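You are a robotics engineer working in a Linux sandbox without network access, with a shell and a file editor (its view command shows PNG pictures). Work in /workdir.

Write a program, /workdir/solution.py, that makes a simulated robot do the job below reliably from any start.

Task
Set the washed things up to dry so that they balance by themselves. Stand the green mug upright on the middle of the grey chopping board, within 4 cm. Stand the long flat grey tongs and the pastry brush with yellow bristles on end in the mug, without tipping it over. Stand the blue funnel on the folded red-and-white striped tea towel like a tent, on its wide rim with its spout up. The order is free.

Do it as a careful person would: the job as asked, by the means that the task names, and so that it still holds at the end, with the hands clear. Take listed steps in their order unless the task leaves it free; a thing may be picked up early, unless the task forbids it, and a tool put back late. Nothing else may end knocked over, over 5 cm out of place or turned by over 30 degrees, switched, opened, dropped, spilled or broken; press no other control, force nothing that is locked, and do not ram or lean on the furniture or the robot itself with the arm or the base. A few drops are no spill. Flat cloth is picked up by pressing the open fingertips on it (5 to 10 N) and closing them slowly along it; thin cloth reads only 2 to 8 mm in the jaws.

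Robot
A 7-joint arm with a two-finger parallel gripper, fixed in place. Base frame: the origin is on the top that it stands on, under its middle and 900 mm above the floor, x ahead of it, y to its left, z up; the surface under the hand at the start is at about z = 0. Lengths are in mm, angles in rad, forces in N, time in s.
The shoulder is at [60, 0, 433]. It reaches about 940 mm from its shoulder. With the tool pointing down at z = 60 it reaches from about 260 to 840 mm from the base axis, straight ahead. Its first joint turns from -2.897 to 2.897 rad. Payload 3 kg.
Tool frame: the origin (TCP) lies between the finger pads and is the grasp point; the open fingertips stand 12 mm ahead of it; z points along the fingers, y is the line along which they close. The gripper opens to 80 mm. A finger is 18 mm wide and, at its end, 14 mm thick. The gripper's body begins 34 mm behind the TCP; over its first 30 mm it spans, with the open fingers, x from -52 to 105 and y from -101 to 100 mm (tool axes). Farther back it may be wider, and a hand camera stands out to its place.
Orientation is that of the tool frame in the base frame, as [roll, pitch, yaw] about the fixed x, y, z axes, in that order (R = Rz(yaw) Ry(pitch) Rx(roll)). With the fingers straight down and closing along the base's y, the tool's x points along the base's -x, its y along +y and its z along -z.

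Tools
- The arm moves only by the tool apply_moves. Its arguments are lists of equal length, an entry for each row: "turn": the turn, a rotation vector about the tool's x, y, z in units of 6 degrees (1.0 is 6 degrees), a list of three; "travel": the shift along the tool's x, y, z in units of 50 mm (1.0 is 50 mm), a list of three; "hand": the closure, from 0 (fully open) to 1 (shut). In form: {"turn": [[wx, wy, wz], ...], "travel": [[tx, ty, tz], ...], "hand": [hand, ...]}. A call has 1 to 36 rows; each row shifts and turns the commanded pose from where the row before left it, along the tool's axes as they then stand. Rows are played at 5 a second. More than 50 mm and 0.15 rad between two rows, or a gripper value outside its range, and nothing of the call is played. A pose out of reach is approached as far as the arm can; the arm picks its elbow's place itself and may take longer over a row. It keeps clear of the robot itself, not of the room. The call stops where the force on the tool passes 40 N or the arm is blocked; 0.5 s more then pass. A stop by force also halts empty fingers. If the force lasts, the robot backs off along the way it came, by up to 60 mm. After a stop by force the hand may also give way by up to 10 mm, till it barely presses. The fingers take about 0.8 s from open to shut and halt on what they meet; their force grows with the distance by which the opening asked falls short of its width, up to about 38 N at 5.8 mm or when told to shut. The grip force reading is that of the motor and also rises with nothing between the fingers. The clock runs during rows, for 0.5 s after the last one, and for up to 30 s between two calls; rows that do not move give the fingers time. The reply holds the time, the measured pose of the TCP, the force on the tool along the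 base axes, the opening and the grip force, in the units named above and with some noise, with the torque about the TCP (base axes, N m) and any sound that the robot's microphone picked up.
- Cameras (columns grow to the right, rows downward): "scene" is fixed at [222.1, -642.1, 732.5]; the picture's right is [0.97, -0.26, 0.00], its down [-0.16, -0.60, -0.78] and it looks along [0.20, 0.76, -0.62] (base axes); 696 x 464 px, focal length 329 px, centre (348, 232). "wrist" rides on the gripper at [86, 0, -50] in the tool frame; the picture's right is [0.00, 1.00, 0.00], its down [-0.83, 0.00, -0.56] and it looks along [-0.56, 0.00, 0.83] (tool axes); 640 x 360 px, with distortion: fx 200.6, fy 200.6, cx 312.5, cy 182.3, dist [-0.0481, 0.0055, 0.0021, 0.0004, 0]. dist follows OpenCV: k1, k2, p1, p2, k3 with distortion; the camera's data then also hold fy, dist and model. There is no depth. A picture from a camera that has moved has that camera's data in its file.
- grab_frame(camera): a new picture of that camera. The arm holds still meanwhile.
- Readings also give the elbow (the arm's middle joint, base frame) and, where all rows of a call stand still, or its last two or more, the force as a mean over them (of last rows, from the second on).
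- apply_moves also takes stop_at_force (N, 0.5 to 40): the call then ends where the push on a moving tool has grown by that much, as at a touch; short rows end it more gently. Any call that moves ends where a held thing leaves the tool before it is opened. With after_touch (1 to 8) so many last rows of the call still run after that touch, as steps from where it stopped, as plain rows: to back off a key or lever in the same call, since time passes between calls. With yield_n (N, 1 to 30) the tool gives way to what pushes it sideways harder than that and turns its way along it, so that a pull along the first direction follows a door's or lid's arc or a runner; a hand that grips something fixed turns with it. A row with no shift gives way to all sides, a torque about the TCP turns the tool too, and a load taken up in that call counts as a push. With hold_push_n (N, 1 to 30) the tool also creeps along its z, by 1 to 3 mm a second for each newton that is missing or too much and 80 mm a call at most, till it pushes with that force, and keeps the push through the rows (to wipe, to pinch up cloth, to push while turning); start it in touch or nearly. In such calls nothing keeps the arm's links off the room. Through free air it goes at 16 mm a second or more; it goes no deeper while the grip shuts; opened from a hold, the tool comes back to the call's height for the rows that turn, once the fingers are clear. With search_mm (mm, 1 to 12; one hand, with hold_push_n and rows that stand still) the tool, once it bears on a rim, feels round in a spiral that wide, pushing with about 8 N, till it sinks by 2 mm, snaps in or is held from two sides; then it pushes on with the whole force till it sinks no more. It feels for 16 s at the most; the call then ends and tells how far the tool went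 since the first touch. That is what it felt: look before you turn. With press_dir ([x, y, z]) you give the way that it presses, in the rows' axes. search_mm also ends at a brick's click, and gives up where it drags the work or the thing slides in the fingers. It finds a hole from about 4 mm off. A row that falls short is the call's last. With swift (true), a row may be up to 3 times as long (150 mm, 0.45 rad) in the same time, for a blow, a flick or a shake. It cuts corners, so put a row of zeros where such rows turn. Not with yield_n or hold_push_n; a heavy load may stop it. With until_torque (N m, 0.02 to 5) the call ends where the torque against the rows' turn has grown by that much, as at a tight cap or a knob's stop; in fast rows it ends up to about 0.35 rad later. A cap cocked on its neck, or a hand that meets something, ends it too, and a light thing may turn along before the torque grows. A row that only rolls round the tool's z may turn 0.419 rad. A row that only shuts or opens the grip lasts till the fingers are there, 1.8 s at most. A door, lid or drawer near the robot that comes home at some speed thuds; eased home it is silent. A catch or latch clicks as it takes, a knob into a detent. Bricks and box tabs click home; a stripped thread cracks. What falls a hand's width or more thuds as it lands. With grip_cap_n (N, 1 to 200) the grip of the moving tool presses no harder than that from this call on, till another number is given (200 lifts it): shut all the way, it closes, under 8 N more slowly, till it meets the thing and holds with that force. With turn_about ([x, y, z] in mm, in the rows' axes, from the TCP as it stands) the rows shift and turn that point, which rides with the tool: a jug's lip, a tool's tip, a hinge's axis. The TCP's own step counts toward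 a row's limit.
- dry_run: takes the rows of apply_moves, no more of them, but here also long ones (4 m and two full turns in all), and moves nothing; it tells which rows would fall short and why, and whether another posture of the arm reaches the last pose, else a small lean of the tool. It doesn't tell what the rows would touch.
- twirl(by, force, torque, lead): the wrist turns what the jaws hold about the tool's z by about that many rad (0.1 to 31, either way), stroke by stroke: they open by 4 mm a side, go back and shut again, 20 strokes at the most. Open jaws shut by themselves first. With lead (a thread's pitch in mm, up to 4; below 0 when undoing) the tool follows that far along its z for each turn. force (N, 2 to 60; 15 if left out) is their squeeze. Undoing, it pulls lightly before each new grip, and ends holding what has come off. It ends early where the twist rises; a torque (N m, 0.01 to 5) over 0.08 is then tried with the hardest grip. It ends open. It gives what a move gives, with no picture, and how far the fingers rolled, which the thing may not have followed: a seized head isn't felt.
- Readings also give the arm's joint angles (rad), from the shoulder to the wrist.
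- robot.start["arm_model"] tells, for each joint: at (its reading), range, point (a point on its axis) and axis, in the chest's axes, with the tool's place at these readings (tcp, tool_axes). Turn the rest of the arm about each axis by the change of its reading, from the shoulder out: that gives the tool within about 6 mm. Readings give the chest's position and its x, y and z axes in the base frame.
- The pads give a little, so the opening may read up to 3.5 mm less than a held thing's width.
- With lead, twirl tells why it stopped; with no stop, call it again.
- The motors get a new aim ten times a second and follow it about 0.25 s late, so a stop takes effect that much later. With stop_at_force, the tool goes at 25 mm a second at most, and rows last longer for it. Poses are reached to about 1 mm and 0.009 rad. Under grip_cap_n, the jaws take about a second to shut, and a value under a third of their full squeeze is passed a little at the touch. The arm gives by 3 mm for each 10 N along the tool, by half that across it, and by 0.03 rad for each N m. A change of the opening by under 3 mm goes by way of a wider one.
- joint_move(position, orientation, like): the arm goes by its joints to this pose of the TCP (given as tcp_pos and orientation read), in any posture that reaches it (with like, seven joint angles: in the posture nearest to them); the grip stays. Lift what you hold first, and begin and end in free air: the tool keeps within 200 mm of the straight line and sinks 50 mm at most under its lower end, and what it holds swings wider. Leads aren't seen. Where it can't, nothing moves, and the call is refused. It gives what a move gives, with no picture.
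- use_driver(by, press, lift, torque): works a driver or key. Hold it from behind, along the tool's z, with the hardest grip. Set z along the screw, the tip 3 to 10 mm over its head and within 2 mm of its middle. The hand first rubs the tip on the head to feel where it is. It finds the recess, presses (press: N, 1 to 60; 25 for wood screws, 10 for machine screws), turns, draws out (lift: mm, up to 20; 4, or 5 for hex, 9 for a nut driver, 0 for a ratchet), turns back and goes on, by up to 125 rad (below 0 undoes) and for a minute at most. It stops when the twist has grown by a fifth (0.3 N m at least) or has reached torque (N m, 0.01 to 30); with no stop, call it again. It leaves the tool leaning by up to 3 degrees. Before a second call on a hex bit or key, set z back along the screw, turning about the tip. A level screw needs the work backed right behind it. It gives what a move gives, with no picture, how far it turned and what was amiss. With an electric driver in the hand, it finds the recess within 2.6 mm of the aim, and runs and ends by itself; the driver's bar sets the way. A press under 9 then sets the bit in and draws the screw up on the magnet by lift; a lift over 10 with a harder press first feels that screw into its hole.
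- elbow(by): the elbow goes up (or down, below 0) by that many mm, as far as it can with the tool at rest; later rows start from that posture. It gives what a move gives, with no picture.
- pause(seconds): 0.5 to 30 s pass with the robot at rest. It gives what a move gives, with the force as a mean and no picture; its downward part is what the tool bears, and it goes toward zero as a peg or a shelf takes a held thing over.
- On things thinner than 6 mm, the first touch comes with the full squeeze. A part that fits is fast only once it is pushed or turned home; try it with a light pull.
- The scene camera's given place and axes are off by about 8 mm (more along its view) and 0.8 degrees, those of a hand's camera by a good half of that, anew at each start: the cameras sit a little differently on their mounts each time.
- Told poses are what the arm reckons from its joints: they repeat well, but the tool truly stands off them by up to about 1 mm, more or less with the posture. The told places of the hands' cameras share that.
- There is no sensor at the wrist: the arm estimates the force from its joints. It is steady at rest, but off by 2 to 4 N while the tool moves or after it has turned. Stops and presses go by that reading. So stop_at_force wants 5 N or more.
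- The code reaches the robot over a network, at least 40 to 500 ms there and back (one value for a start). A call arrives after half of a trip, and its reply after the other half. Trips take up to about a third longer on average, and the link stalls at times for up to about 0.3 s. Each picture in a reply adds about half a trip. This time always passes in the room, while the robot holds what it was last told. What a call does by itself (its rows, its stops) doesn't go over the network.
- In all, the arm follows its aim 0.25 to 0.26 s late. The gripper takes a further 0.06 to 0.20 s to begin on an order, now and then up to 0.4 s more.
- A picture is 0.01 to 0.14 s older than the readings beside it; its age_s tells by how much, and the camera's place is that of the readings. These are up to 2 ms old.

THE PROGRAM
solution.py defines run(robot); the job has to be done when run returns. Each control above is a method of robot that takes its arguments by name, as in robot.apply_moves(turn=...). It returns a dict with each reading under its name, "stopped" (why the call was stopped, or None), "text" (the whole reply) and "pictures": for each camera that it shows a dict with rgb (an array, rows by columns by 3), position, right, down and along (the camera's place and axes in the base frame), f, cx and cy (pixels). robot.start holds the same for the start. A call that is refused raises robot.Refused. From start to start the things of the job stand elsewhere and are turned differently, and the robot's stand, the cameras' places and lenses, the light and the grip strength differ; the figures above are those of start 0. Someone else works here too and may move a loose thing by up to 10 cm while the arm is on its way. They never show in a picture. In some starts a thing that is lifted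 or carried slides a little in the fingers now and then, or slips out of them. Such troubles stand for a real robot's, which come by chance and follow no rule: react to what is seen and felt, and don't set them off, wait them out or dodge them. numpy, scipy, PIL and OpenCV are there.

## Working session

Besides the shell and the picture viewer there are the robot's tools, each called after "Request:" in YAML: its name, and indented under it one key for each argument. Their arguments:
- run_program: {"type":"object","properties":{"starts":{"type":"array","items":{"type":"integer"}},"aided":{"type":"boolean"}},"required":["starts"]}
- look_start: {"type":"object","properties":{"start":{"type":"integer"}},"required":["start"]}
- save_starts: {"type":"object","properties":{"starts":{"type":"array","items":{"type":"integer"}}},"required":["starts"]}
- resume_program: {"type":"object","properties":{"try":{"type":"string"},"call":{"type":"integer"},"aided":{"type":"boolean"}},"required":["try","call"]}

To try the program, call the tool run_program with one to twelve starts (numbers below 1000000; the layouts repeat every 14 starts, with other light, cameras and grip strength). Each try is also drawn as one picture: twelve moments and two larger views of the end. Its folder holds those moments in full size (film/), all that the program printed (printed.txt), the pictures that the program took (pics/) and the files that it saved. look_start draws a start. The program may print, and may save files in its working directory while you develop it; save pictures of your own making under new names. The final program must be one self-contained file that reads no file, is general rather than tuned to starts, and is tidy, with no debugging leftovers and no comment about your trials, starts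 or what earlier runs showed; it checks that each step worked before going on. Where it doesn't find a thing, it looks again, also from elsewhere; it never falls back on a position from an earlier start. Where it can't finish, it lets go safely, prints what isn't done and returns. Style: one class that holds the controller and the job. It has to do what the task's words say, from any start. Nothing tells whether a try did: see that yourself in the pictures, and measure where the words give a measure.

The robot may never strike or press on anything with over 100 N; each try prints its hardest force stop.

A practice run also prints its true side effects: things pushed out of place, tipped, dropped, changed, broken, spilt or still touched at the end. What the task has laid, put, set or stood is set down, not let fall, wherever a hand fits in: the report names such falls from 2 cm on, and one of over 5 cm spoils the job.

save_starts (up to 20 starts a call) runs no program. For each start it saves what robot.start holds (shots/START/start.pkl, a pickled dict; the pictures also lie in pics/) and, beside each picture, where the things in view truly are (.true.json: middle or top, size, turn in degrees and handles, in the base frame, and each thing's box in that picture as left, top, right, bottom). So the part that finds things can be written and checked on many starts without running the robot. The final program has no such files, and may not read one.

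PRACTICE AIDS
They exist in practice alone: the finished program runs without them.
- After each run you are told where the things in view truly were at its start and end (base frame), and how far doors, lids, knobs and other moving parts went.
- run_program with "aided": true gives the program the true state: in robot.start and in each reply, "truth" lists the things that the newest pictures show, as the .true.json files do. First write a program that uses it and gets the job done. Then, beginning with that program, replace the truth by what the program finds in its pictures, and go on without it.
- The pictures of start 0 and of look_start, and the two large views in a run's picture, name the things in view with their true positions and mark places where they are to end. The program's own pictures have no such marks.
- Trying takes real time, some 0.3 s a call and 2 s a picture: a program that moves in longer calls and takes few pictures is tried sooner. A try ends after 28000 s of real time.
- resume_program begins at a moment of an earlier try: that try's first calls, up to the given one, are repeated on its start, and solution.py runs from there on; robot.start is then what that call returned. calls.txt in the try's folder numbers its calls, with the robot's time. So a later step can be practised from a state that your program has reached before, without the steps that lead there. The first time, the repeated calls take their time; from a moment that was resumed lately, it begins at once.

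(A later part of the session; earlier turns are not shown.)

Request:
run_program:
  starts: [3]
  aided: true

```text
start 3: the program ran to its end; ended at 60 s after 47 calls; force stops 0; side effects: none; picture: runs/002_start3/film.png
truly, at the start (base frame, mm): mug middle [673.0, 280.0, 48.0], turned 89.0 degrees; grey chopping board top [570.0, 40.0, 8.0], turned -180.0 degrees; grey tongs middle [431.0, 429.0, 7.0], turned -167.0 degrees; mug top [673.0, 262.0, 7.0], turned 89.0 degrees; yellow pastry brush middle [356.0, 282.0, 5.0], turned -170.0 degrees; funnel middle [298.0, -26.0, 63.0], turned 62.0 degrees; folded tea towel middle [550.0, -180.0, 8.0], turned 180.0 degrees; lemon middle [410.0, -303.0, 28.0]; lemon middle [349.0, -270.0, 28.0]; lid middle [650.0, -500.0, 282.0], turned -180.0 degrees; garlic bulb middle [430.0, -400.0, 26.0], turned -180.0 degrees; lid middle [520.0, -500.0, 95.0], turned 180.0 degrees; balsamic bottle middle [650.0, -500.0, 144.0], turned -180.0 degrees; spice jar middle [520.0, -500.0, 50.0], turned 180.0 degrees; steel bowl of chopped herbs middle [769.0, -190.0, 35.0], turned 180.0 degrees; grey chopping board middle [570.0, 40.0, 4.0], turned -180.0 degrees
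truly, at the end (base frame, mm): mug middle [673.0, 280.0, 48.0], turned 89.0 degrees; grey chopping board top [570.0, 40.0, 8.0], turned -180.0 degrees; grey tongs middle [431.0, 429.0, 7.0], turned -167.0 degrees; mug top [673.0, 262.0, 7.0], turned 89.0 degrees; yellow pastry brush middle [356.0, 282.0, 5.0], turned -170.0 degrees; funnel middle [298.0, -26.0, 63.0], turned 62.0 degrees; folded tea towel middle [550.0, -180.0, 8.0], turned 180.0 degrees; sprung leg of the tongs middle [434.0, 429.0, 13.0], turned to -0.0 degrees (shut 0.0, open 9.0)
truly, parts that move: sprung leg of the tongs turns from 0 (shut) to 9 (open) degrees: -0 at the start, -0 to -0 on the way, -0 at the end; head of the pepper mill turns from 0 (shut) to 360 (open) degrees: 0 at the start, 0 to 0 on the way, 0 at the end
.5 None q [ 0.16  0.49  0.4   2.72 -0.01 -0.1  -1.22] real 1.8
move [362.2 247.9 220. ] err [-0.8 -0.2 -0.1] 0.002 F [1.7, -3.5, -2.7] T [0.48, 0.14, -0.46] gap 80.0 0.1 t 36.1 None q [-0.4  -0.04  1.13  2.78  0.65  0.33 -1.62] real 1.1
move [613.9 262.  220. ] err [0.4 0.5 0.8] 0.005 F [-0.1, -1.3, 0.1] T [-0.06, 0.05, 0.11] gap 80.0 0.2 t 39.7 None q [ 0.6   0.44 -0.16  2.17 -0.26  0.28  0.7 ] real 3.9
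move [613.9 262.  170.1] err [ 0.7  0.  -0.3] 0.003 F [0.1, -0.4, 0.2] T [0.01, 0.05, 0.19] gap 80.0 0.0 t 41.0 None q [ 0.6   0.56 -0.16  2.14 -0.25  0.18  0.71] real 1.6
move [614.6 262.  220. ] err [-0.7 -0.9  0.3] 0.002 F [-0.1, -0.9, -0.8] T [-0.08, 0.06, 0.1] gap 80.0 0.0 t 42.4 None q [ 0.59  0.44 -0.15  2.17 -0.24  0.27  0.69] real 0.9
move [705.8 262.  220. ] err [-0.5 -0.1 -0.4] 0.004 F [1.7, -0.5, 1.9] T [0.0, 0.2, 0.08] gap 80.0 0.1 t 44.6 None q [0.3  1.13 0.09 0.79 0.09 1.7  0.35] real 1.8
move [705.8 262.  181.3] err [0.2 0.4 0.3] 0.004 F [1.8, -0.2, 1.0] T [0.1, 0.26, 0.03] gap 80.0 0.0 t 45.7 None q [0.3  1.21 0.09 0.73 0.09 1.67 0.34] real 0.9
move [706.  262.4 220. ] err [ 0.3  0.  -0.5] 0.002 F [2.3, 0.1, -0.2] T [0.0, 0.29, 0.17] gap 80.0 0.0 t 46.7 None q [0.3  1.15 0.09 0.74 0.09 1.72 0.35] real 0.9
move [269.6  65.9 220. ] err [55.  23.3 -0.2] 0.196 F [-1.1, 1.9, 1.7] T [-0.16, 0.03, 0.48] gap 80.0 0.0 t 50.4 None q [ 0.02 -0.29  0.47  3.03 -0.53  0.52  2.06] real 3.6
move [269.6  65.9 161.5] err [53.6 23.6 55.2] 0.19 F [-1.2, 2.0, 1.7] T [-0.26, -0.04, 0.62] gap 80.0 0.0 t 51.2 None q [-0.03 -0.29  0.53  3.03 -0.53  0.5   2.07] real 0.8
move [323.2  89.5 220. ] err [ 0.3 -0.4  0.2] 0.002 F [-1.2, 2.1, 1.6] T [-0.26, -0.08, 0.59] gap 80.0 0.1 t 52.5 None q [ 0.01 -0.3   0.49  3.03 -0.52  0.52  2.07] real 1.0
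move [ 524.5 -180.   220. ] err [0.7 0.4 0.2] 0.008 F [0.6, -1.0, 1.5] T [0.04, 0.03, 0.05] gap 80.0 0.1 t 55.3 None q [-0.28  0.29 -0.07  2.26 -0.06  0.78 -0.31] real 2.3
move [ 524.5 -180.   182.3] err [-0.4 -0.3  0.2] 0.007 F [-0.1, -0.8, 1.6] T [-0.05, -0.04, -0.08] gap 80.0 0.0 t 56.3 None q [-0.28  0.37 -0.08  2.26 -0.07  0.7  -0.29] real 1.1
clock: 59.9
tcp_pos: [399.9, 299.9, 329.6]
orientation: [3.138, 0.002, 1.573]
force: [-0.4, 1.8, 3.2]
ft_torque: [-0.34, 0.06, 0.41]
finger_gap: 80.0
grasp_force: 0.1
joint angles: [-0.745, -0.888, 1.395, 2.431, 0.977, 1.168, 1.595]
elbow: [-58.1, 219.9, 643.1]
chest position: [0.2, -0.0, 432.9]
chest axes: [[1.0, 0.0001, 0.0], [-0.0001, 1.0, 0.0], [0.0, 0.0, 1.0]] 3.2716500759124756
```

```bash
cd /workdir; ls runs/002_start3 runs/002_start3/pics | head -60; sed -n 2,45p runs/002_start3/printed.txt | cut -c1-700; head -5 runs/002_start3/calls.txt | cut -c1-300
cat > dev/mont.py <<'EOF'
import sys,pickle,cv2,numpy as np
def load(f):
    if f.endswith('pkl'): return np.ascontiguousarray(pickle.load(open(f,'rb'))['rgb'][...,::-1])
    return cv2.imread(f)
def mont(ims,cols,out):
    h=max(i.shape[0] for i in ims); w=max(i.shape[1] for i in ims)
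    rows=(len(ims)+cols-1)//cols
    M=np.zeros((rows*h,cols*w,3),np.uint8)
    for k,i in enumerate(ims): M[k//cols*h:k//cols*h+i.shape[0],k%cols*w:k%cols*w+i.shape[1]]=i
    cv2.imwrite(out,M)
if __name__=='__main__':
    mont([load(f) for f in sys.argv[2:]],int(sys.argv[1]),'/workdir/pics/v.png')
EOF
python3 dev/mont.py 2 runs/002_start3/snap0[0-68].pkl
```

```text
runs/002_start3:
calls.txt
film
film.png
pics
printed.txt
snap00.pkl
snap01.pkl
snap02.pkl
snap03.pkl
snap04.pkl
snap05.pkl
snap06.pkl
snap07.pkl
snap08.pkl
snap09.pkl
snap10.pkl
snap11.pkl
snap12.pkl
solution.py

runs/002_start3/pics:
000_scene.json
000_scene.png
000_wrist.json
000_wrist.png
002_wrist.json
002_wrist.png
009_wrist.json
009_wrist.png
014_wrist.json
014_wrist.png
019_wrist.json
019_wrist.png
024_wrist.json
024_wrist.png
029_wrist.json
029_wrist.png
034_wrist.json
034_wrist.png
039_wrist.json
039_wrist.png
040_scene.json
040_scene.png
044_wrist.json
044_wrist.png
049_wrist.json
049_wrist.png
050_scene.json
050_scene.png
054_wrist.json
054_wrist.png
move [400. 200. 330.] err [-0.4  0.9  0.1] 0.002 F [0.5, -0.3, -1.3] T [-0.01, -0.15, 0.0] gap 80.0 0.1 t 2.8 None q [ 0.11 -0.45  0.53  2.88  0.41  0.39 -0.13] real 2.5
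dict_keys(['stopped', 'text', 'clock', 'tcp_pos', 'orientation', 'force', 'ft_torque', 'finger_gap', 'grasp_force', 'joint angles', 'elbow', "joints allow a turn about the tool's z of", 'chest position', 'chest axes', 'truth', 'pictures']) dict_keys([])
clock: 2.8
tcp_pos: [399.6, 200.9, 330.1]
orientation: [-3.14, 0.3, -2.743]
force: [0.5, -0.3, -1.3]
ft_torque: [-0.01, -0.15, 0.0]
finger_gap: 80.0
grasp_force: 0.1
joint angles: [0.108, -0.454, 0.532, 2.878, 0.414, 0.394, -0.131]
elbow: [-19.1, 34.0, 747.9]
joints allow a turn about the tool's z of: [2.618, -4.538]
chest position: [0.2, -0.0, 432.9]
chest axes: [[1.0, 0.0, 0.0], [0.0, 1.0, 0.0], [0.0, 0.0, 1.0]]
dict_keys(['stopped', 'text', 'taken', 'truth', 'pictures'])
taken
{'stopped': None, 'text': 'would fall short: row 2 (row 2: the arm is stretched; short by 638.0 mm and 0.0 rad; no clear posture reaches the last pose from here)', 'would fall short': 'row 2 (row 2: the arm is stretched; short by 638.0 mm and 0.0 rad; no clear posture reaches the last pose from here)', 'truth': [{'name': 'mug', 'centre': [673.0, 280.0, 48.0], 'size': [116.0, 78.0, 95.0], 'yaw': 89.0, 'tilt': 0, 'foot_top_z': [0.0, 95.0], 'handles': [[674.0, 333.0, 56.0]]}, {'name': 'grey chopping board', 'top': [570.0, 40.0, 8.0], 'size': [230.0, 160.0], 'yaw': -180.0}, {'name': 'grey tongs', 'centre': [431.0, 429.0, 7.0], 'size': [304.0, 26.0, 14.0], 'yaw': -167.0, 'tilt': 6, 'foot_top_z': 
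{'stopped': None, 'text': 'every row is in reach', 'every row is in reach': '', 'truth': [{'name': 'mug', 'centre': [673.0, 280.0, 48.0], 'size': [116.0, 78.0, 95.0], 'yaw': 89.0, 'tilt': 0, 'foot_top_z': [0.0, 95.0], 'handles': [[674.0, 333.0, 56.0]]}, {'name': 'grey chopping board', 'top': [570.0, 40.0, 8.0], 'size': [230.0, 160.0], 'yaw': -180.0}, {'name': 'grey tongs', 'centre': [431.0, 429.0, 7.0], 'size': [304.0, 26.0, 14.0], 'yaw': -167.0, 'tilt': 6, 'foot_top_z': [-2.0, 16.0]}, {'name': 'yellow pastry brush', 'centre': [356.0, 282.0, 5.0], 'size': [222.0, 36.0, 12.0], 'yaw': -170.0, 'tilt': 1, 'foot_top_z': [-3.0, 13.0]}, {'name': 'funnel', 'centre': [298.0, -26.0, 63.0], 'size': [13
move [399.6 200.9 330.1] err [ 0.4 -0.4  0. ] 0.003 F [0.2, 0.0, -1.1] T [-0.06, -0.11, -0.01] gap 80.0 0.1 t 4.1 None q [ 0.11 -0.45  0.52  2.88  0.42  0.39 -0.14] real 1.1
move [422.2 467.3 220. ] err [-0.5 -0.8 -0.9] 0.006 F [2.5, -1.4, -2.4] T [0.04, 0.06, -0.27] gap 80.0 0.1 t 7.5 None q [ 0.44  0.78  0.72  1.67 -0.82  1.45 -0.33] real 2.7
move [422.2 467.3  99.5] err [0.5 1.  0. ] 0.006 F [1.8, -1.2, -3.4] T [0.01, 0.04, -0.15] gap 80.0 0.1 t 8.9 None q [ 0.52  0.99  0.6   1.6  -0.92  1.31 -0.26] real 1.7
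move [422.7 468.3 220. ] err [-0.2  0.2  0.3] 0.003 F [1.8, -2.4, -4.1] T [0.02, -0.04, -0.23] gap 80.0 0.1 t 10.6 None q [ 0.45  0.77  0.71  1.67 -0.82  1.44 -0.33] real 1.5
move [450.3 345.3 220. ] err [ 0.1 -0.   0. ] 0.004 F [3.2, -3.1, -1.1] T [0.32, 0.18, -0.15] gap 80.0 0.1 t 12.8 None q [-0.57  0.69  1.11  2.4  -0.61  0.38 -0.83] real 1.8
move [450.3 345.3 114.6] err [-0.2 -0.5 -0.3] 0.003 F [1.8, -4.0, -1.8] T [0.43, -0.09, -0.28] gap 80.0 0.0 t 14.2 None q [-0.26  0.84  0.73  2.31 -0.78  0.17 -0.75] real 1.9
move [450.1 344.8 220. ] err [-0.2 -0.5  0.5] 0.003 F [1.9, -3.2, -2.3] T [0.29, 0.2, -0.37] gap 80.0 0.1 t 15.6 None q [-0.57  0.68  1.11  2.41 -0.61  0.37 -0.82] real 1.2
move [343.4 363.7 220. ] err [ 0.5  1.  -0.1] 0.006 F [1.9, -3.4, -2.4] T [0.38, 0.02, -0.31] gap 80.0 0.0 t 16.9 None q [-0.5   0.52  1.15  2.63 -0.62  0.17 -0.63] real 1.3
move [343.4 363.7  87.3] err [-0.6  0.1 -0.2] 0.005 F [1.4, -4.0, -2.3] T [0.26, 0.11, -0.15] gap 80.0 0.1 t 18.5 None q [ 0.18  0.72  0.43  2.49 -0.72 -0.17 -0.59] real 1.5
move [342.8 363.8 220. ] err [ 0.7 -0.5  0.3] 0.003 F [1.8, -3.1, -3.2] T [0.36, 0.21, -0.42] gap 80.0 0.1 t 20.1 None q [-0.52  0.53  1.17  2.63 -0.63  0.18 -0.62] real 1.3
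move [538.3 408.7 220. ] err [-0.6  0.6 -0.7] 0.007 F [1.5, -2.9, -3.1] T [0.36, 0.1, -0.2] gap 80.0 0.1 t 22.0 None q [-0.32  0.87  1.    2.   -0.6   0.56 -0.85] real 1.9
move [538.3 408.7  87.3] err [ 0.5 -0.6 -0.8] 0.006 F [1.7, -3.9, -2.1] T [0.51, 0.18, -0.18] gap 80.0 0.0 t 23.6 None q [-0.13  1.08  0.74  1.89 -0.72  0.37 -0.85] real 1.4
move [538.8 408.1 220. ] err [ 0.5 -0.1  1.2] 0.003 F [0.7, -3.0, -1.9] T [0.09, -0.01, -0.42] gap 80.0 0.0 t 25.2 None q [-0.32  0.86  1.    2.01 -0.61  0.55 -0.85] real 1.4
move [349.  321.6 220. ] err [0.4 0.  0.2] 0.004 F [2.3, -2.3, -4.1] T [0.02, 0.04, -0.27] gap 80.0 0.1 t 27.6 None q [ 0.08  0.39  0.9   2.31 -0.74  1.17 -0.24] real 1.6
move [349.  321.6  77.5] err [-1.5 -0.1  0.1] 0.007 F [1.5, -1.4, -3.0] T [0.09, -0.02, -0.17] gap 80.0 0.1 t 29.2 None q [ 0.27  0.78  0.65  2.19 -1.03  1.07 -0.02] real 1.1
move [347.5 321.5 220. ] err [ 0.2 -0.5 -0.3] 0.004 F [1.4, -1.9, -4.0] T [0.03, -0.07, -0.18] gap 80.0 0.1 t 30.9 None q [ 0.1   0.39  0.88  2.31 -0.72  1.16 -0.26] real 1.2
move [361.9 248.3 220. ] err [ 0.5  0.6 -0.5] 0.006 F [1.2, -2.1, -1.7] T [0.28, 0.0, -0.27] gap 80.0 0.0 t 32.9 None q [-0.47 -0.03  1.2   2.77  0.64  0.34 -1.62] real 1.6
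move [361.9 248.3  99.5] err [ 0.3 -0.4  0.5] 0.003 F [2.1, -2.6, -1.5] T [0.19, -0.03, -0.17] gap 80.0 0.1 t 34.5 None q [ 0.16  0.49  0.4   2.72 -0.01 -0.1  -1.22] real 1.8
move [362.2 247.9 220. ] err [-0.8 -0.2 -0.1] 0.002 F [1.7, -3.5, -2.7] T [0.48, 0.14, -0.46] gap 80.0 0.1 t 36.1 None q [-0.4  -0.04  1.13  2.78  0.65  0.33 -1.62] real 1.1
move [613.9 262.  220. ] err [0.4 0.5 0.8] 0.005 F [-0.1, -1.3, 0.1] T [-0.06, 0.05, 0.11] gap 80.0 0.2 t 39.7 None q [ 0.6   0.44 -0.16  2.17 -0.26  0.28  0.7 ] real 3.9
move [613.9 262.  170.1] err [ 0.7  0.  -0.3] 0.003 F [0.1, -0.4, 0.2] T [0.01, 0.05, 0.19] gap 80.0 0.0 t 41.0 None q [ 0.6   0.56 -0.16  2.14 -0.25  0.18  0.71] real 1.6
move [614.6 262.  220. ] err [-0.7 -0.9  0.3] 0.002 F [-0.1, -0.9, -0.8] T [-0.08, 0.06, 0.1] gap 80.0 0.0 t 42.4 None q [ 0.59  0.44 -0.15  2.17 -0.24  0.27  0.69] real 0.9
move [705.8 262.  220. ] err [-0.5 -0.1 -0.4] 0.004 F [1.7, -0.5, 1.9] T [0.0, 0.2, 0.08] gap 80.0 0.1 t 44.6 None q [0.3  1.13 0.09 0.79 0.09 1.7  0.35] real 1.8
move [705.8 262.  181.3] err [0.2 0.4 0.3] 0.004 F [1.8, -0.2, 1.0] T [0.1, 0.26, 0.03] gap 80.0 0.0 t 45.7 None q [0.3  1.21 0.09 0.73 0.09 1.67 0.34] real 0.9
move [706.  262.4 220. ] err [ 0.3  0.  -0.5] 0.002 F [2.3, 0.1, -0.2] T [0.0, 0.29, 0.17] gap 80.0 0.0 t 46.7 None q [0.3  1.15 0.09 0.74 0.09 1.72 0.35] real 0.9
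move [269.6  65.9 220. ] err [55.  23.3 -0.2] 0.196 F [-1.1, 1.9, 1.7] T [-0.16, 0.03, 0.48] gap 80.0 0.0 t 50.4 None q [ 0.02 -0.29  0.47  3.03 -0.53  0.52  2.06] real 3.6
1 2.8 s apply_moves
2 2.9 s grab_frame
3 3.1 s dry_run
4 3.2 s dry_run
5 4.1 s apply_moves
```

View /workdir/pics/v.png

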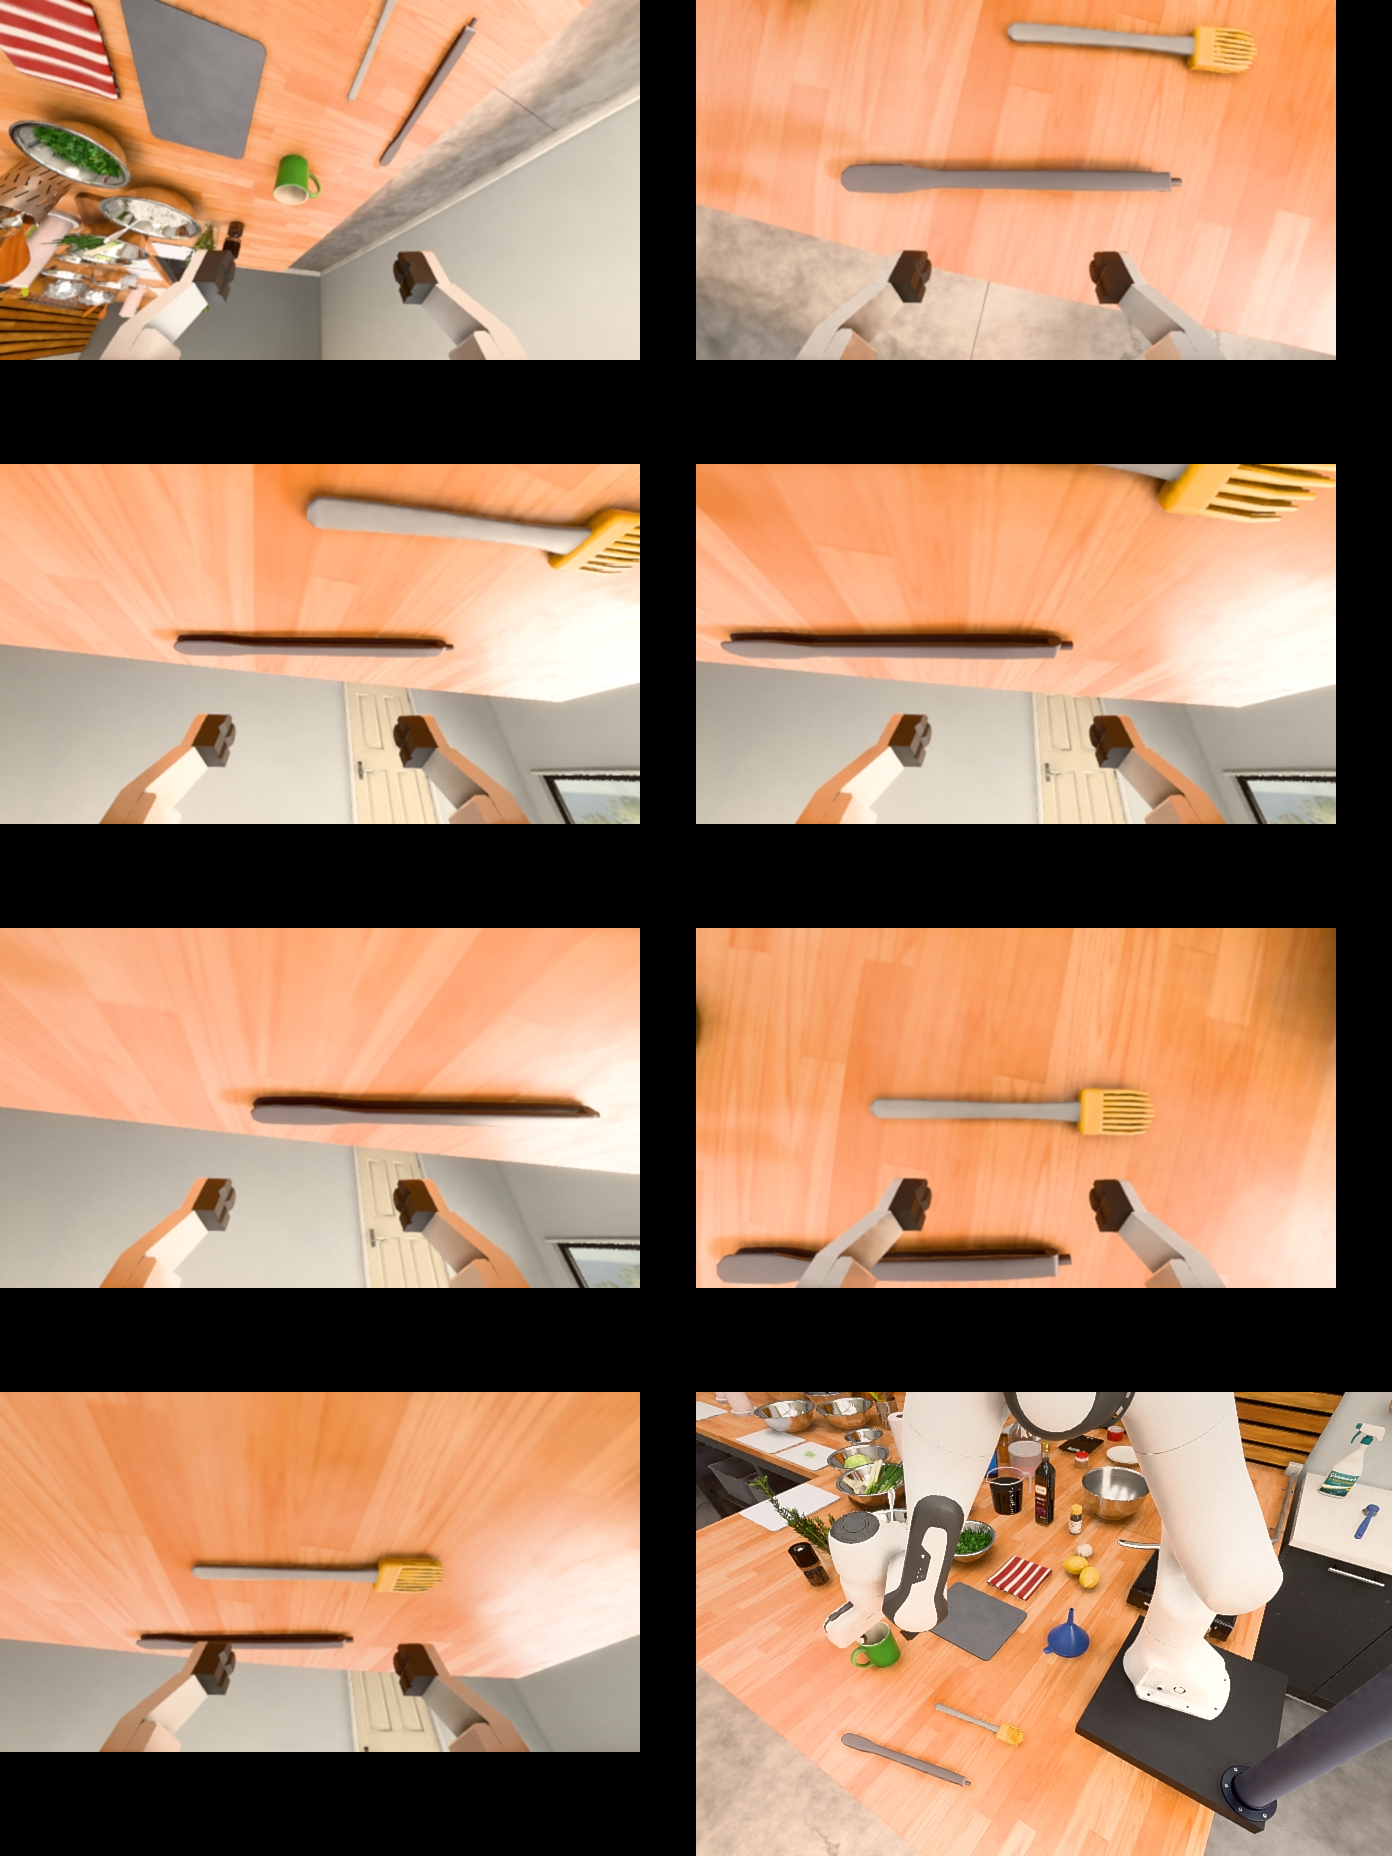

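```bash
cd /workdir; python3 dev/mont.py 2 runs/002_start3/snap{07,09,10,12}.pkl; python3 - <<'EOF'
import cv2
a=[]
for s,(x0,y0,x1,y1) in [(12,(130,0,300,170)),(10,(340,120,520,300)),(13,(300,0,480,180)),(7,(230,90,350,210)),(4,(440,70,580,210)),(11,(420,20,696,296))]:
    im=cv2.imread(f'shots/{s}/pics/000_scene.png')[y0:y1,x0:x1]; a.append(cv2.resize(im,(420,420),interpolation=cv2.INTER_CUBIC))
import numpy as np
cv2.imwrite('pics/w.png',np.vstack([np.hstack(a[:3]),np.hstack(a[3:])]))
EOF
```

```text
(no output)
```

View /workdir/pics/v.png

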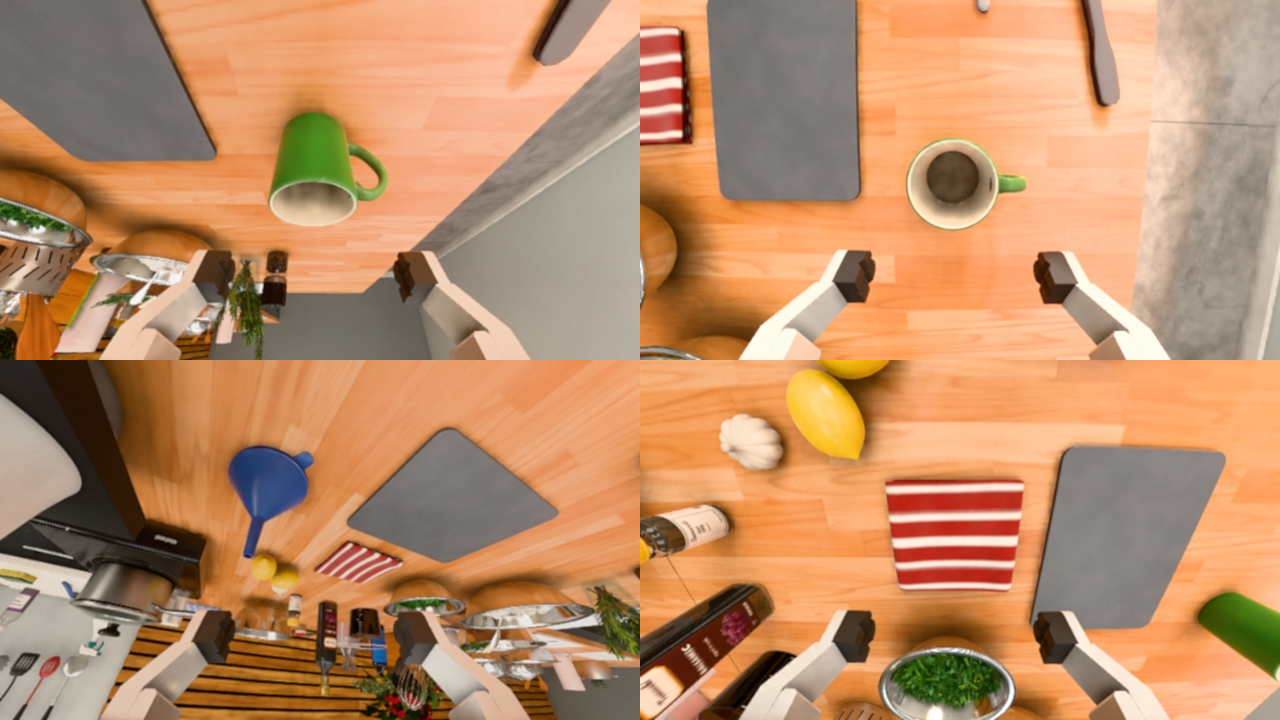

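View /workdir/pics/w.png

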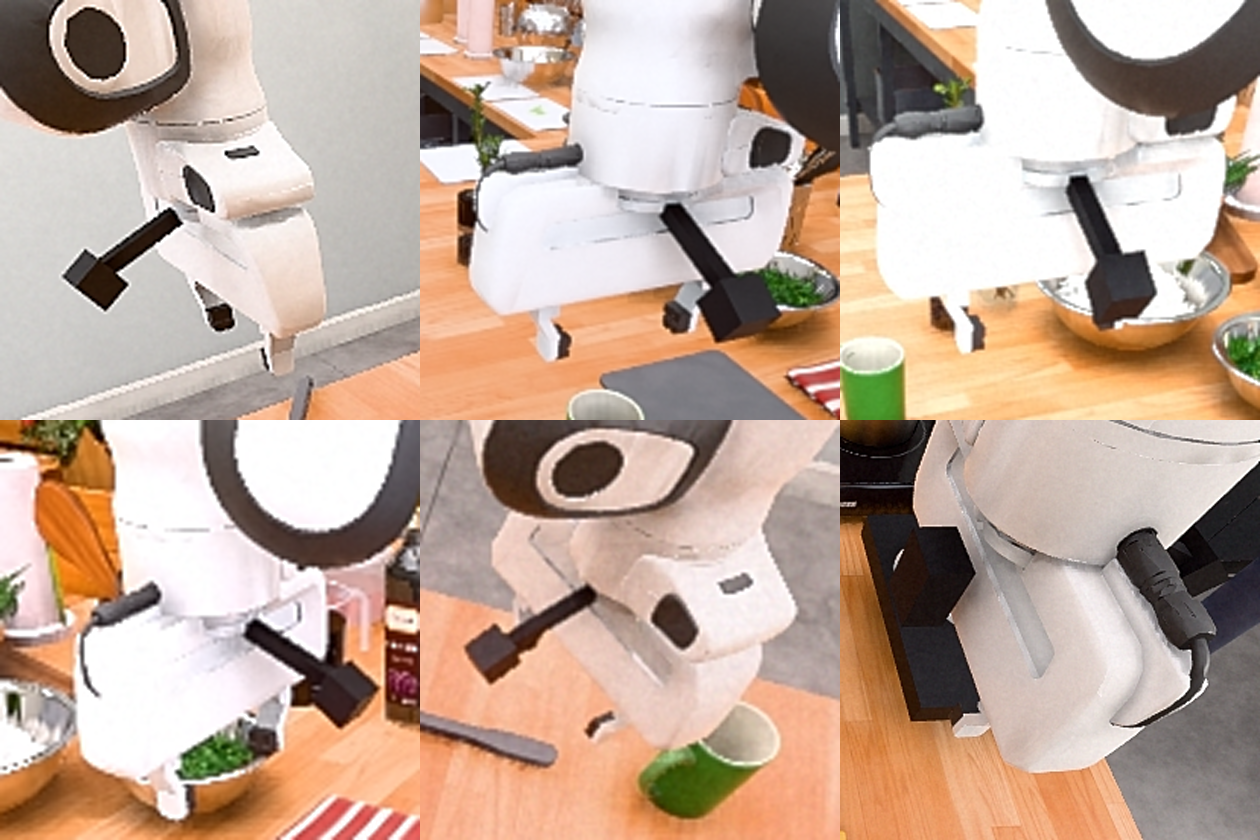

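```bash
cd /workdir; python3 - <<'EOF'
import pickle,numpy as np,sys
sys.path.insert(0,'dev')
from mont import *
from scipy.spatial.transform import Rotation as Rot
np.set_printoptions(suppress=True,precision=3,linewidth=200)
ims=[]
for s in range(20):
    d=pickle.load(open(f'shots/{s}/start.pkl','rb'))
    R=Rot.from_euler('xyz',d['orientation']).as_matrix(); w=d['pictures']['wrist']
    print(s,list(d['pictures']),(R.T@(w['position']-d['tcp_pos'])).round(1),R.T@w['along'],R.T@w['right'],w['f'],w['cx'],w['cy'],w['rgb'].shape,w['dist'][:2],list(d['pictures']['scene'].keys())[7:],np.array(d['arm_model']['point'][0]))
    ims.append(cv2.resize(w['rgb'][...,::-1],(400,225),interpolation=cv2.INTER_AREA))
mont(ims,4,'pics/v.png')
EOF
```

```text
0 ['scene', 'wrist'] [ 86.3  -0.1 -50.4] [-0.562  0.003  0.827] [ 0.003  1.    -0.002] 200.6 312.5 182.3 (360, 640, 3) [-0.048  0.005] ['age_s', 'rgb'] [60.  0.  0.]
1 ['scene', 'wrist'] [ 86.1   0.3 -50.8] [-0.562  0.     0.827] [0.001 1.    0.   ] 200.6 312.5 182.3 (360, 640, 3) [-0.048  0.005] ['age_s', 'rgb'] [60.  0.  0.]
2 ['scene', 'wrist'] [ 86.    0.4 -50.6] [-0.562  0.     0.827] [-0.001  1.    -0.001] 200.6 312.5 182.3 (360, 640, 3) [-0.048  0.005] ['age_s', 'rgb'] [60.  0.  0.]
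3 ['scene', 'wrist'] [ 86.2   0.3 -50.5] [-0.562 -0.     0.827] [0. 1. 0.] 200.6 312.5 182.3 (360, 640, 3) [-0.048  0.005] ['age_s', 'rgb'] [60.  0.  0.]
4 ['scene', 'wrist'] [ 86.   -0.3 -50.4] [-0.562 -0.     0.827] [-0.001  1.     0.   ] 200.6 312.5 182.3 (360, 640, 3) [-0.048  0.005] ['age_s', 'rgb'] [60.  0.  0.]
5 ['scene', 'wrist'] [ 86.4   0.2 -50.8] [-0.564  0.001  0.826] [-0.002  1.    -0.002] 200.6 312.5 182.3 (360, 640, 3) [-0.048  0.005] ['age_s', 'rgb'] [60.  0.  0.]
6 ['scene', 'wrist'] [ 86.4   0.1 -50.8] [-0.562 -0.     0.827] [-0.  1.  0.] 200.6 312.5 182.3 (360, 640, 3) [-0.048  0.005] ['age_s', 'rgb'] [60.  0.  0.]
7 ['scene', 'wrist'] [ 86.2  -0.  -50.8] [-0.561 -0.     0.828] [0.    1.    0.001] 200.6 312.5 182.3 (360, 640, 3) [-0.048  0.005] ['age_s', 'rgb'] [60.  0.  0.]
8 ['scene', 'wrist'] [ 86.6  -0.1 -50.7] [-0.562  0.     0.827] [ 0.001  1.    -0.   ] 200.6 312.5 182.3 (360, 640, 3) [-0.048  0.005] ['age_s', 'rgb'] [60.  0.  0.]
9 ['scene', 'wrist'] [ 86.2   0.1 -50.6] [-0.563  0.002  0.827] [ 0.001  1.    -0.002] 200.6 312.5 182.3 (360, 640, 3) [-0.048  0.005] ['age_s', 'rgb'] [60.  0.  0.]
10 ['scene', 'wrist'] [ 86.2  -0.6 -50.7] [-0.564  0.001  0.826] [-0.     1.    -0.001] 200.6 312.5 182.3 (360, 640, 3) [-0.048  0.005] ['age_s', 'rgb'] [60.  0.  0.]
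11 ['scene', 'wrist'] [ 86.5  -0.1 -50.5] [-0.562  0.001  0.827] [ 0.001  1.    -0.001] 200.6 312.5 182.3 (360, 640, 3) [-0.048  0.005] ['age_s', 'rgb'] [60.  0.  0.]
12 ['scene', 'wrist'] [ 86.5   0.3 -50.6] [-0.561 -0.001  0.828] [-0.001  1.     0.   ] 200.6 312.5 182.3 (360, 640, 3) [-0.048  0.005] ['age_s', 'rgb'] [60.  0.  0.]
13 ['scene', 'wrist'] [ 86.3  -0.  -50.5] [-0.563 -0.001  0.827] [0.    1.    0.001] 200.6 312.5 182.3 (360, 640, 3) [-0.048  0.005] ['age_s', 'rgb'] [60.  0.  0.]
14 ['scene', 'wrist'] [ 86.2   0.2 -50.8] [-0.563 -0.001  0.827] [-0.001  1.     0.001] 200.6 312.5 182.3 (360, 640, 3) [-0.048  0.005] ['age_s', 'rgb'] [60.  0.  0.]
15 ['scene', 'wrist'] [ 86.5  -0.2 -51. ] [-0.562 -0.     0.827] [-0.001  1.    -0.   ] 200.6 312.5 182.3 (360, 640, 3) [-0.048  0.005] ['age_s', 'rgb'] [60.  0.  0.]
16 ['scene', 'wrist'] [ 85.9   0.2 -50.9] [-0.563 -0.     0.827] [0. 1. 0.] 200.6 312.5 182.3 (360, 640, 3) [-0.048  0.005] ['age_s', 'rgb'] [60.  0.  0.]
17 ['scene', 'wrist'] [ 86.3  -0.  -50.4] [-0.562  0.     0.827] [0. 1. 0.] 200.6 312.5 182.3 (360, 640, 3) [-0.048  0.005] ['age_s', 'rgb'] [60.  0.  0.]
18 ['scene', 'wrist'] [ 86.2   0.1 -50.8] [-0.562 -0.002  0.827] [-0.     1.     0.002] 200.6 312.5 182.3 (360, 640, 3) [-0.048  0.005] ['age_s', 'rgb'] [60.  0.  0.]
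19 ['scene', 'wrist'] [ 86.    0.4 -50.7] [-0.562 -0.002  0.827] [-0.001  1.     0.002] 200.6 312.5 182.3 (360, 640, 3) [-0.048  0.005] ['age_s', 'rgb'] [60.  0.  0.]
```

View /workdir/pics/v.png

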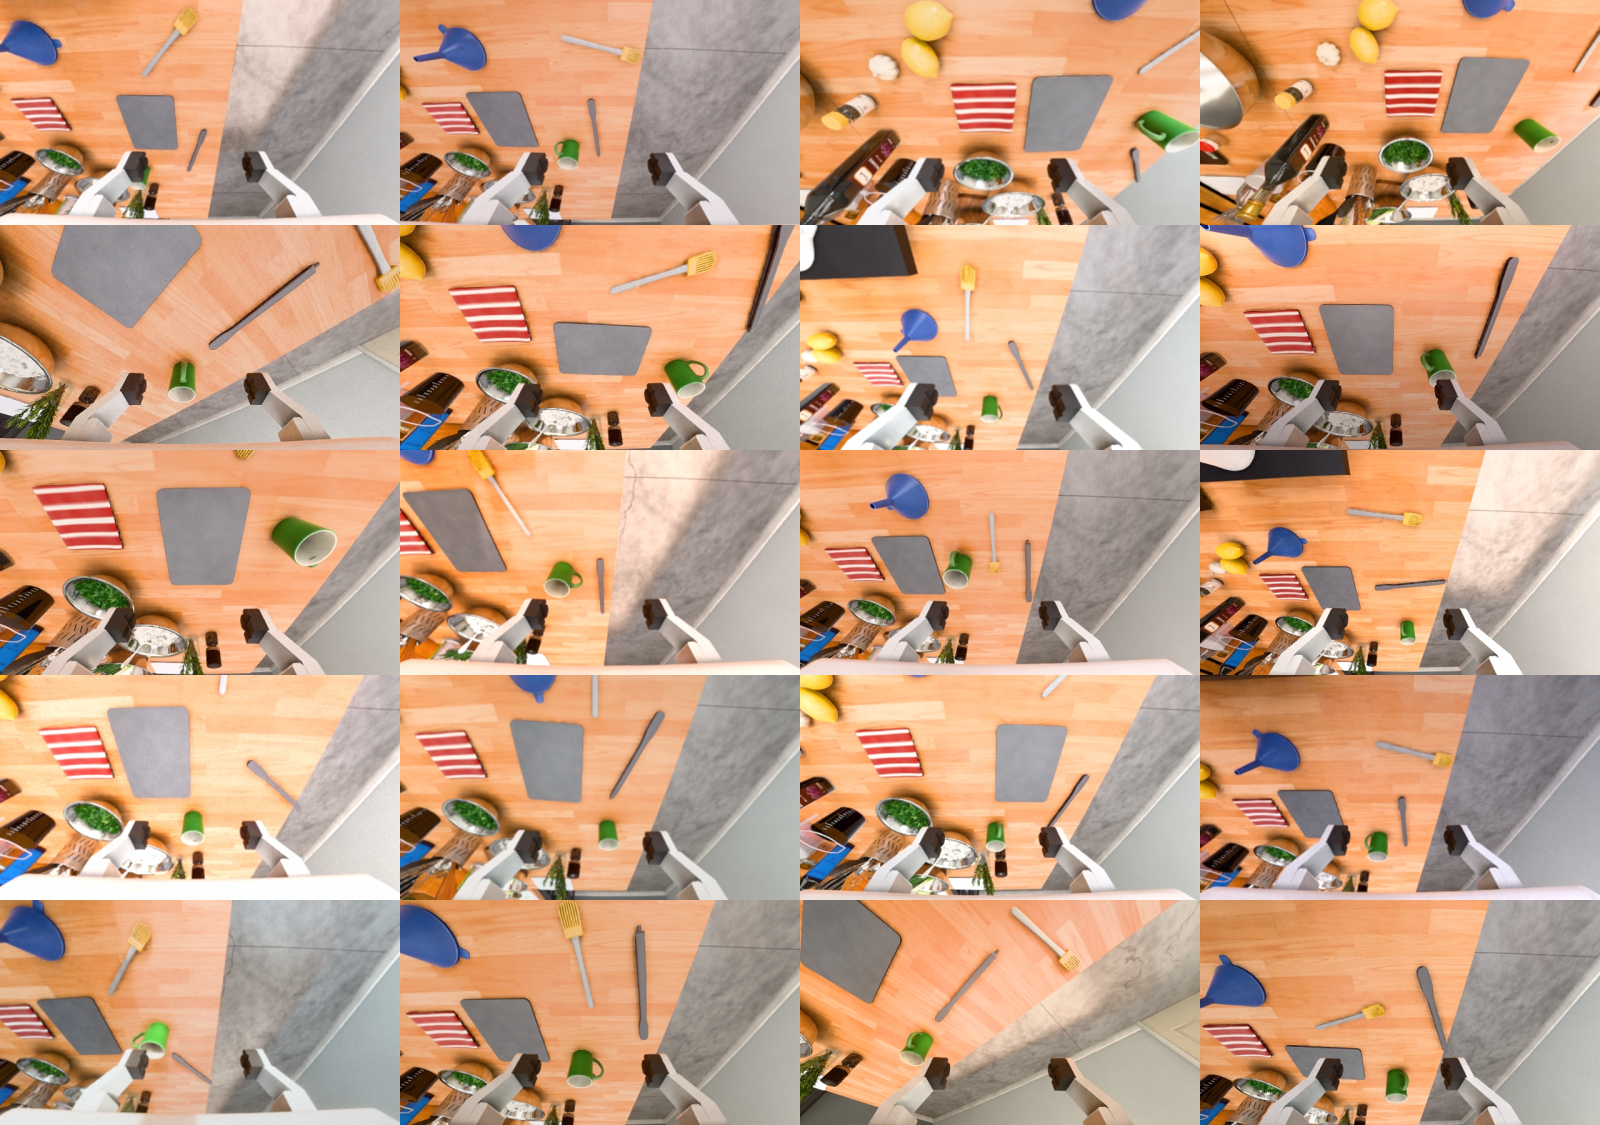

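Request:
save_starts:
  starts: [20,21,22,23,24,25,26,27,28,29,30,31,32,33,34,35,36,37,38,39]

```text
shots/20: start.pkl, pics/000_scene.true.json, pics/000_wrist.true.json
shots/21: start.pkl, pics/000_scene.true.json, pics/000_wrist.true.json
shots/22: start.pkl, pics/000_scene.true.json, pics/000_wrist.true.json
shots/23: start.pkl, pics/000_scene.true.json, pics/000_wrist.true.json
shots/24: start.pkl, pics/000_scene.true.json, pics/000_wrist.true.json
shots/25: start.pkl, pics/000_scene.true.json, pics/000_wrist.true.json
shots/26: start.pkl, pics/000_scene.true.json, pics/000_wrist.true.json
shots/27: start.pkl, pics/000_scene.true.json, pics/000_wrist.true.json
shots/28: start.pkl, pics/000_scene.true.json, pics/000_wrist.true.json
shots/29: start.pkl, pics/000_scene.true.json, pics/000_wrist.true.json
shots/30: start.pkl, pics/000_scene.true.json, pics/000_wrist.true.json
shots/31: start.pkl, pics/000_scene.true.json, pics/000_wrist.true.json
shots/32: start.pkl, pics/000_scene.true.json, pics/000_wrist.true.json
shots/33: start.pkl, pics/000_scene.true.json, pics/000_wrist.true.json
shots/34: start.pkl, pics/000_scene.true.json, pics/000_wrist.true.json
shots/35: start.pkl, pics/000_scene.true.json, pics/000_wrist.true.json
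shots/36: start.pkl, pics/000_scene.true.json, pics/000_wrist.true.json
shots/37: start.pkl, pics/000_scene.true.json, pics/000_wrist.true.json
shots/38: start.pkl, pics/000_scene.true.json, pics/000_wrist.true.json
shots/39: start.pkl, pics/000_scene.true.json, pics/000_wrist.true.json
```

```bash
cd /workdir; python3 - <<'EOF'
import pickle,numpy as np,sys
sys.path.insert(0,'dev')
from mont import *
from scipy.spatial.transform import Rotation as Rot
def proj(c,P):
    d=np.atleast_2d(P)-c['position']; z=d@c['along']
    return np.c_[d@c['right']/z*c['f']+c['cx'],d@c['down']/z*c['f']+c['cy']]
ims=[]
for s in range(40):
    d=pickle.load(open(f'shots/{s}/start.pkl','rb'))
    R=Rot.from_euler('xyz',d['orientation']).as_matrix(); c=d['pictures']['scene']; p=np.array(d['tcp_pos'])
    X,Z=np.meshgrid(np.arange(-90,130,1.1),np.arange(-170,30,1.1))
    P=np.stack([X,0*X,Z],-1).reshape(-1,3)@R.T+p
    uv=proj(c,P).reshape(*X.shape,2).astype(np.float32)
    im=cv2.remap(np.ascontiguousarray(c['rgb'][...,::-1]),uv,None,cv2.INTER_CUBIC)
    cv2.putText(im,str(s),(3,175),0,.5,(255,0,0),1)
    ims.append(im)
mont(ims,8,'pics/v.png')
def back(c,uv,z):
    r=c['along']+c['right']*(uv[0]-c['cx'])/c['f']+c['down']*(uv[1]-c['cy'])/c['f']
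    return (c['position']+r*(z-c['position'][2])/r[2]).round()
for s,pts in [(0,[(254,316),(88,347),(249,227)]),(3,[(1075-696,795-464),(1260-696,897-464),(1288-696,748-464)]),(14,[(290,715-464),(412,698-464),(288,626-464)])]:
    c=pickle.load(open(f'shots/{s}/start.pkl','rb'))['pictures']['scene']
    print([back(c,u,100) for u in pts])
EOF
```

```text
[array([ 134., -121.,  100.]), array([-214., -112.,  100.]), array([133., 233., 100.])]
[array([160., 206., 100.]), array([-179.,  204.,  100.]), array([-183., -132.,  100.])]
[array([145., 211., 100.]), array([-202.,  204.,  100.]), array([ 144., -171.,  100.])]
```

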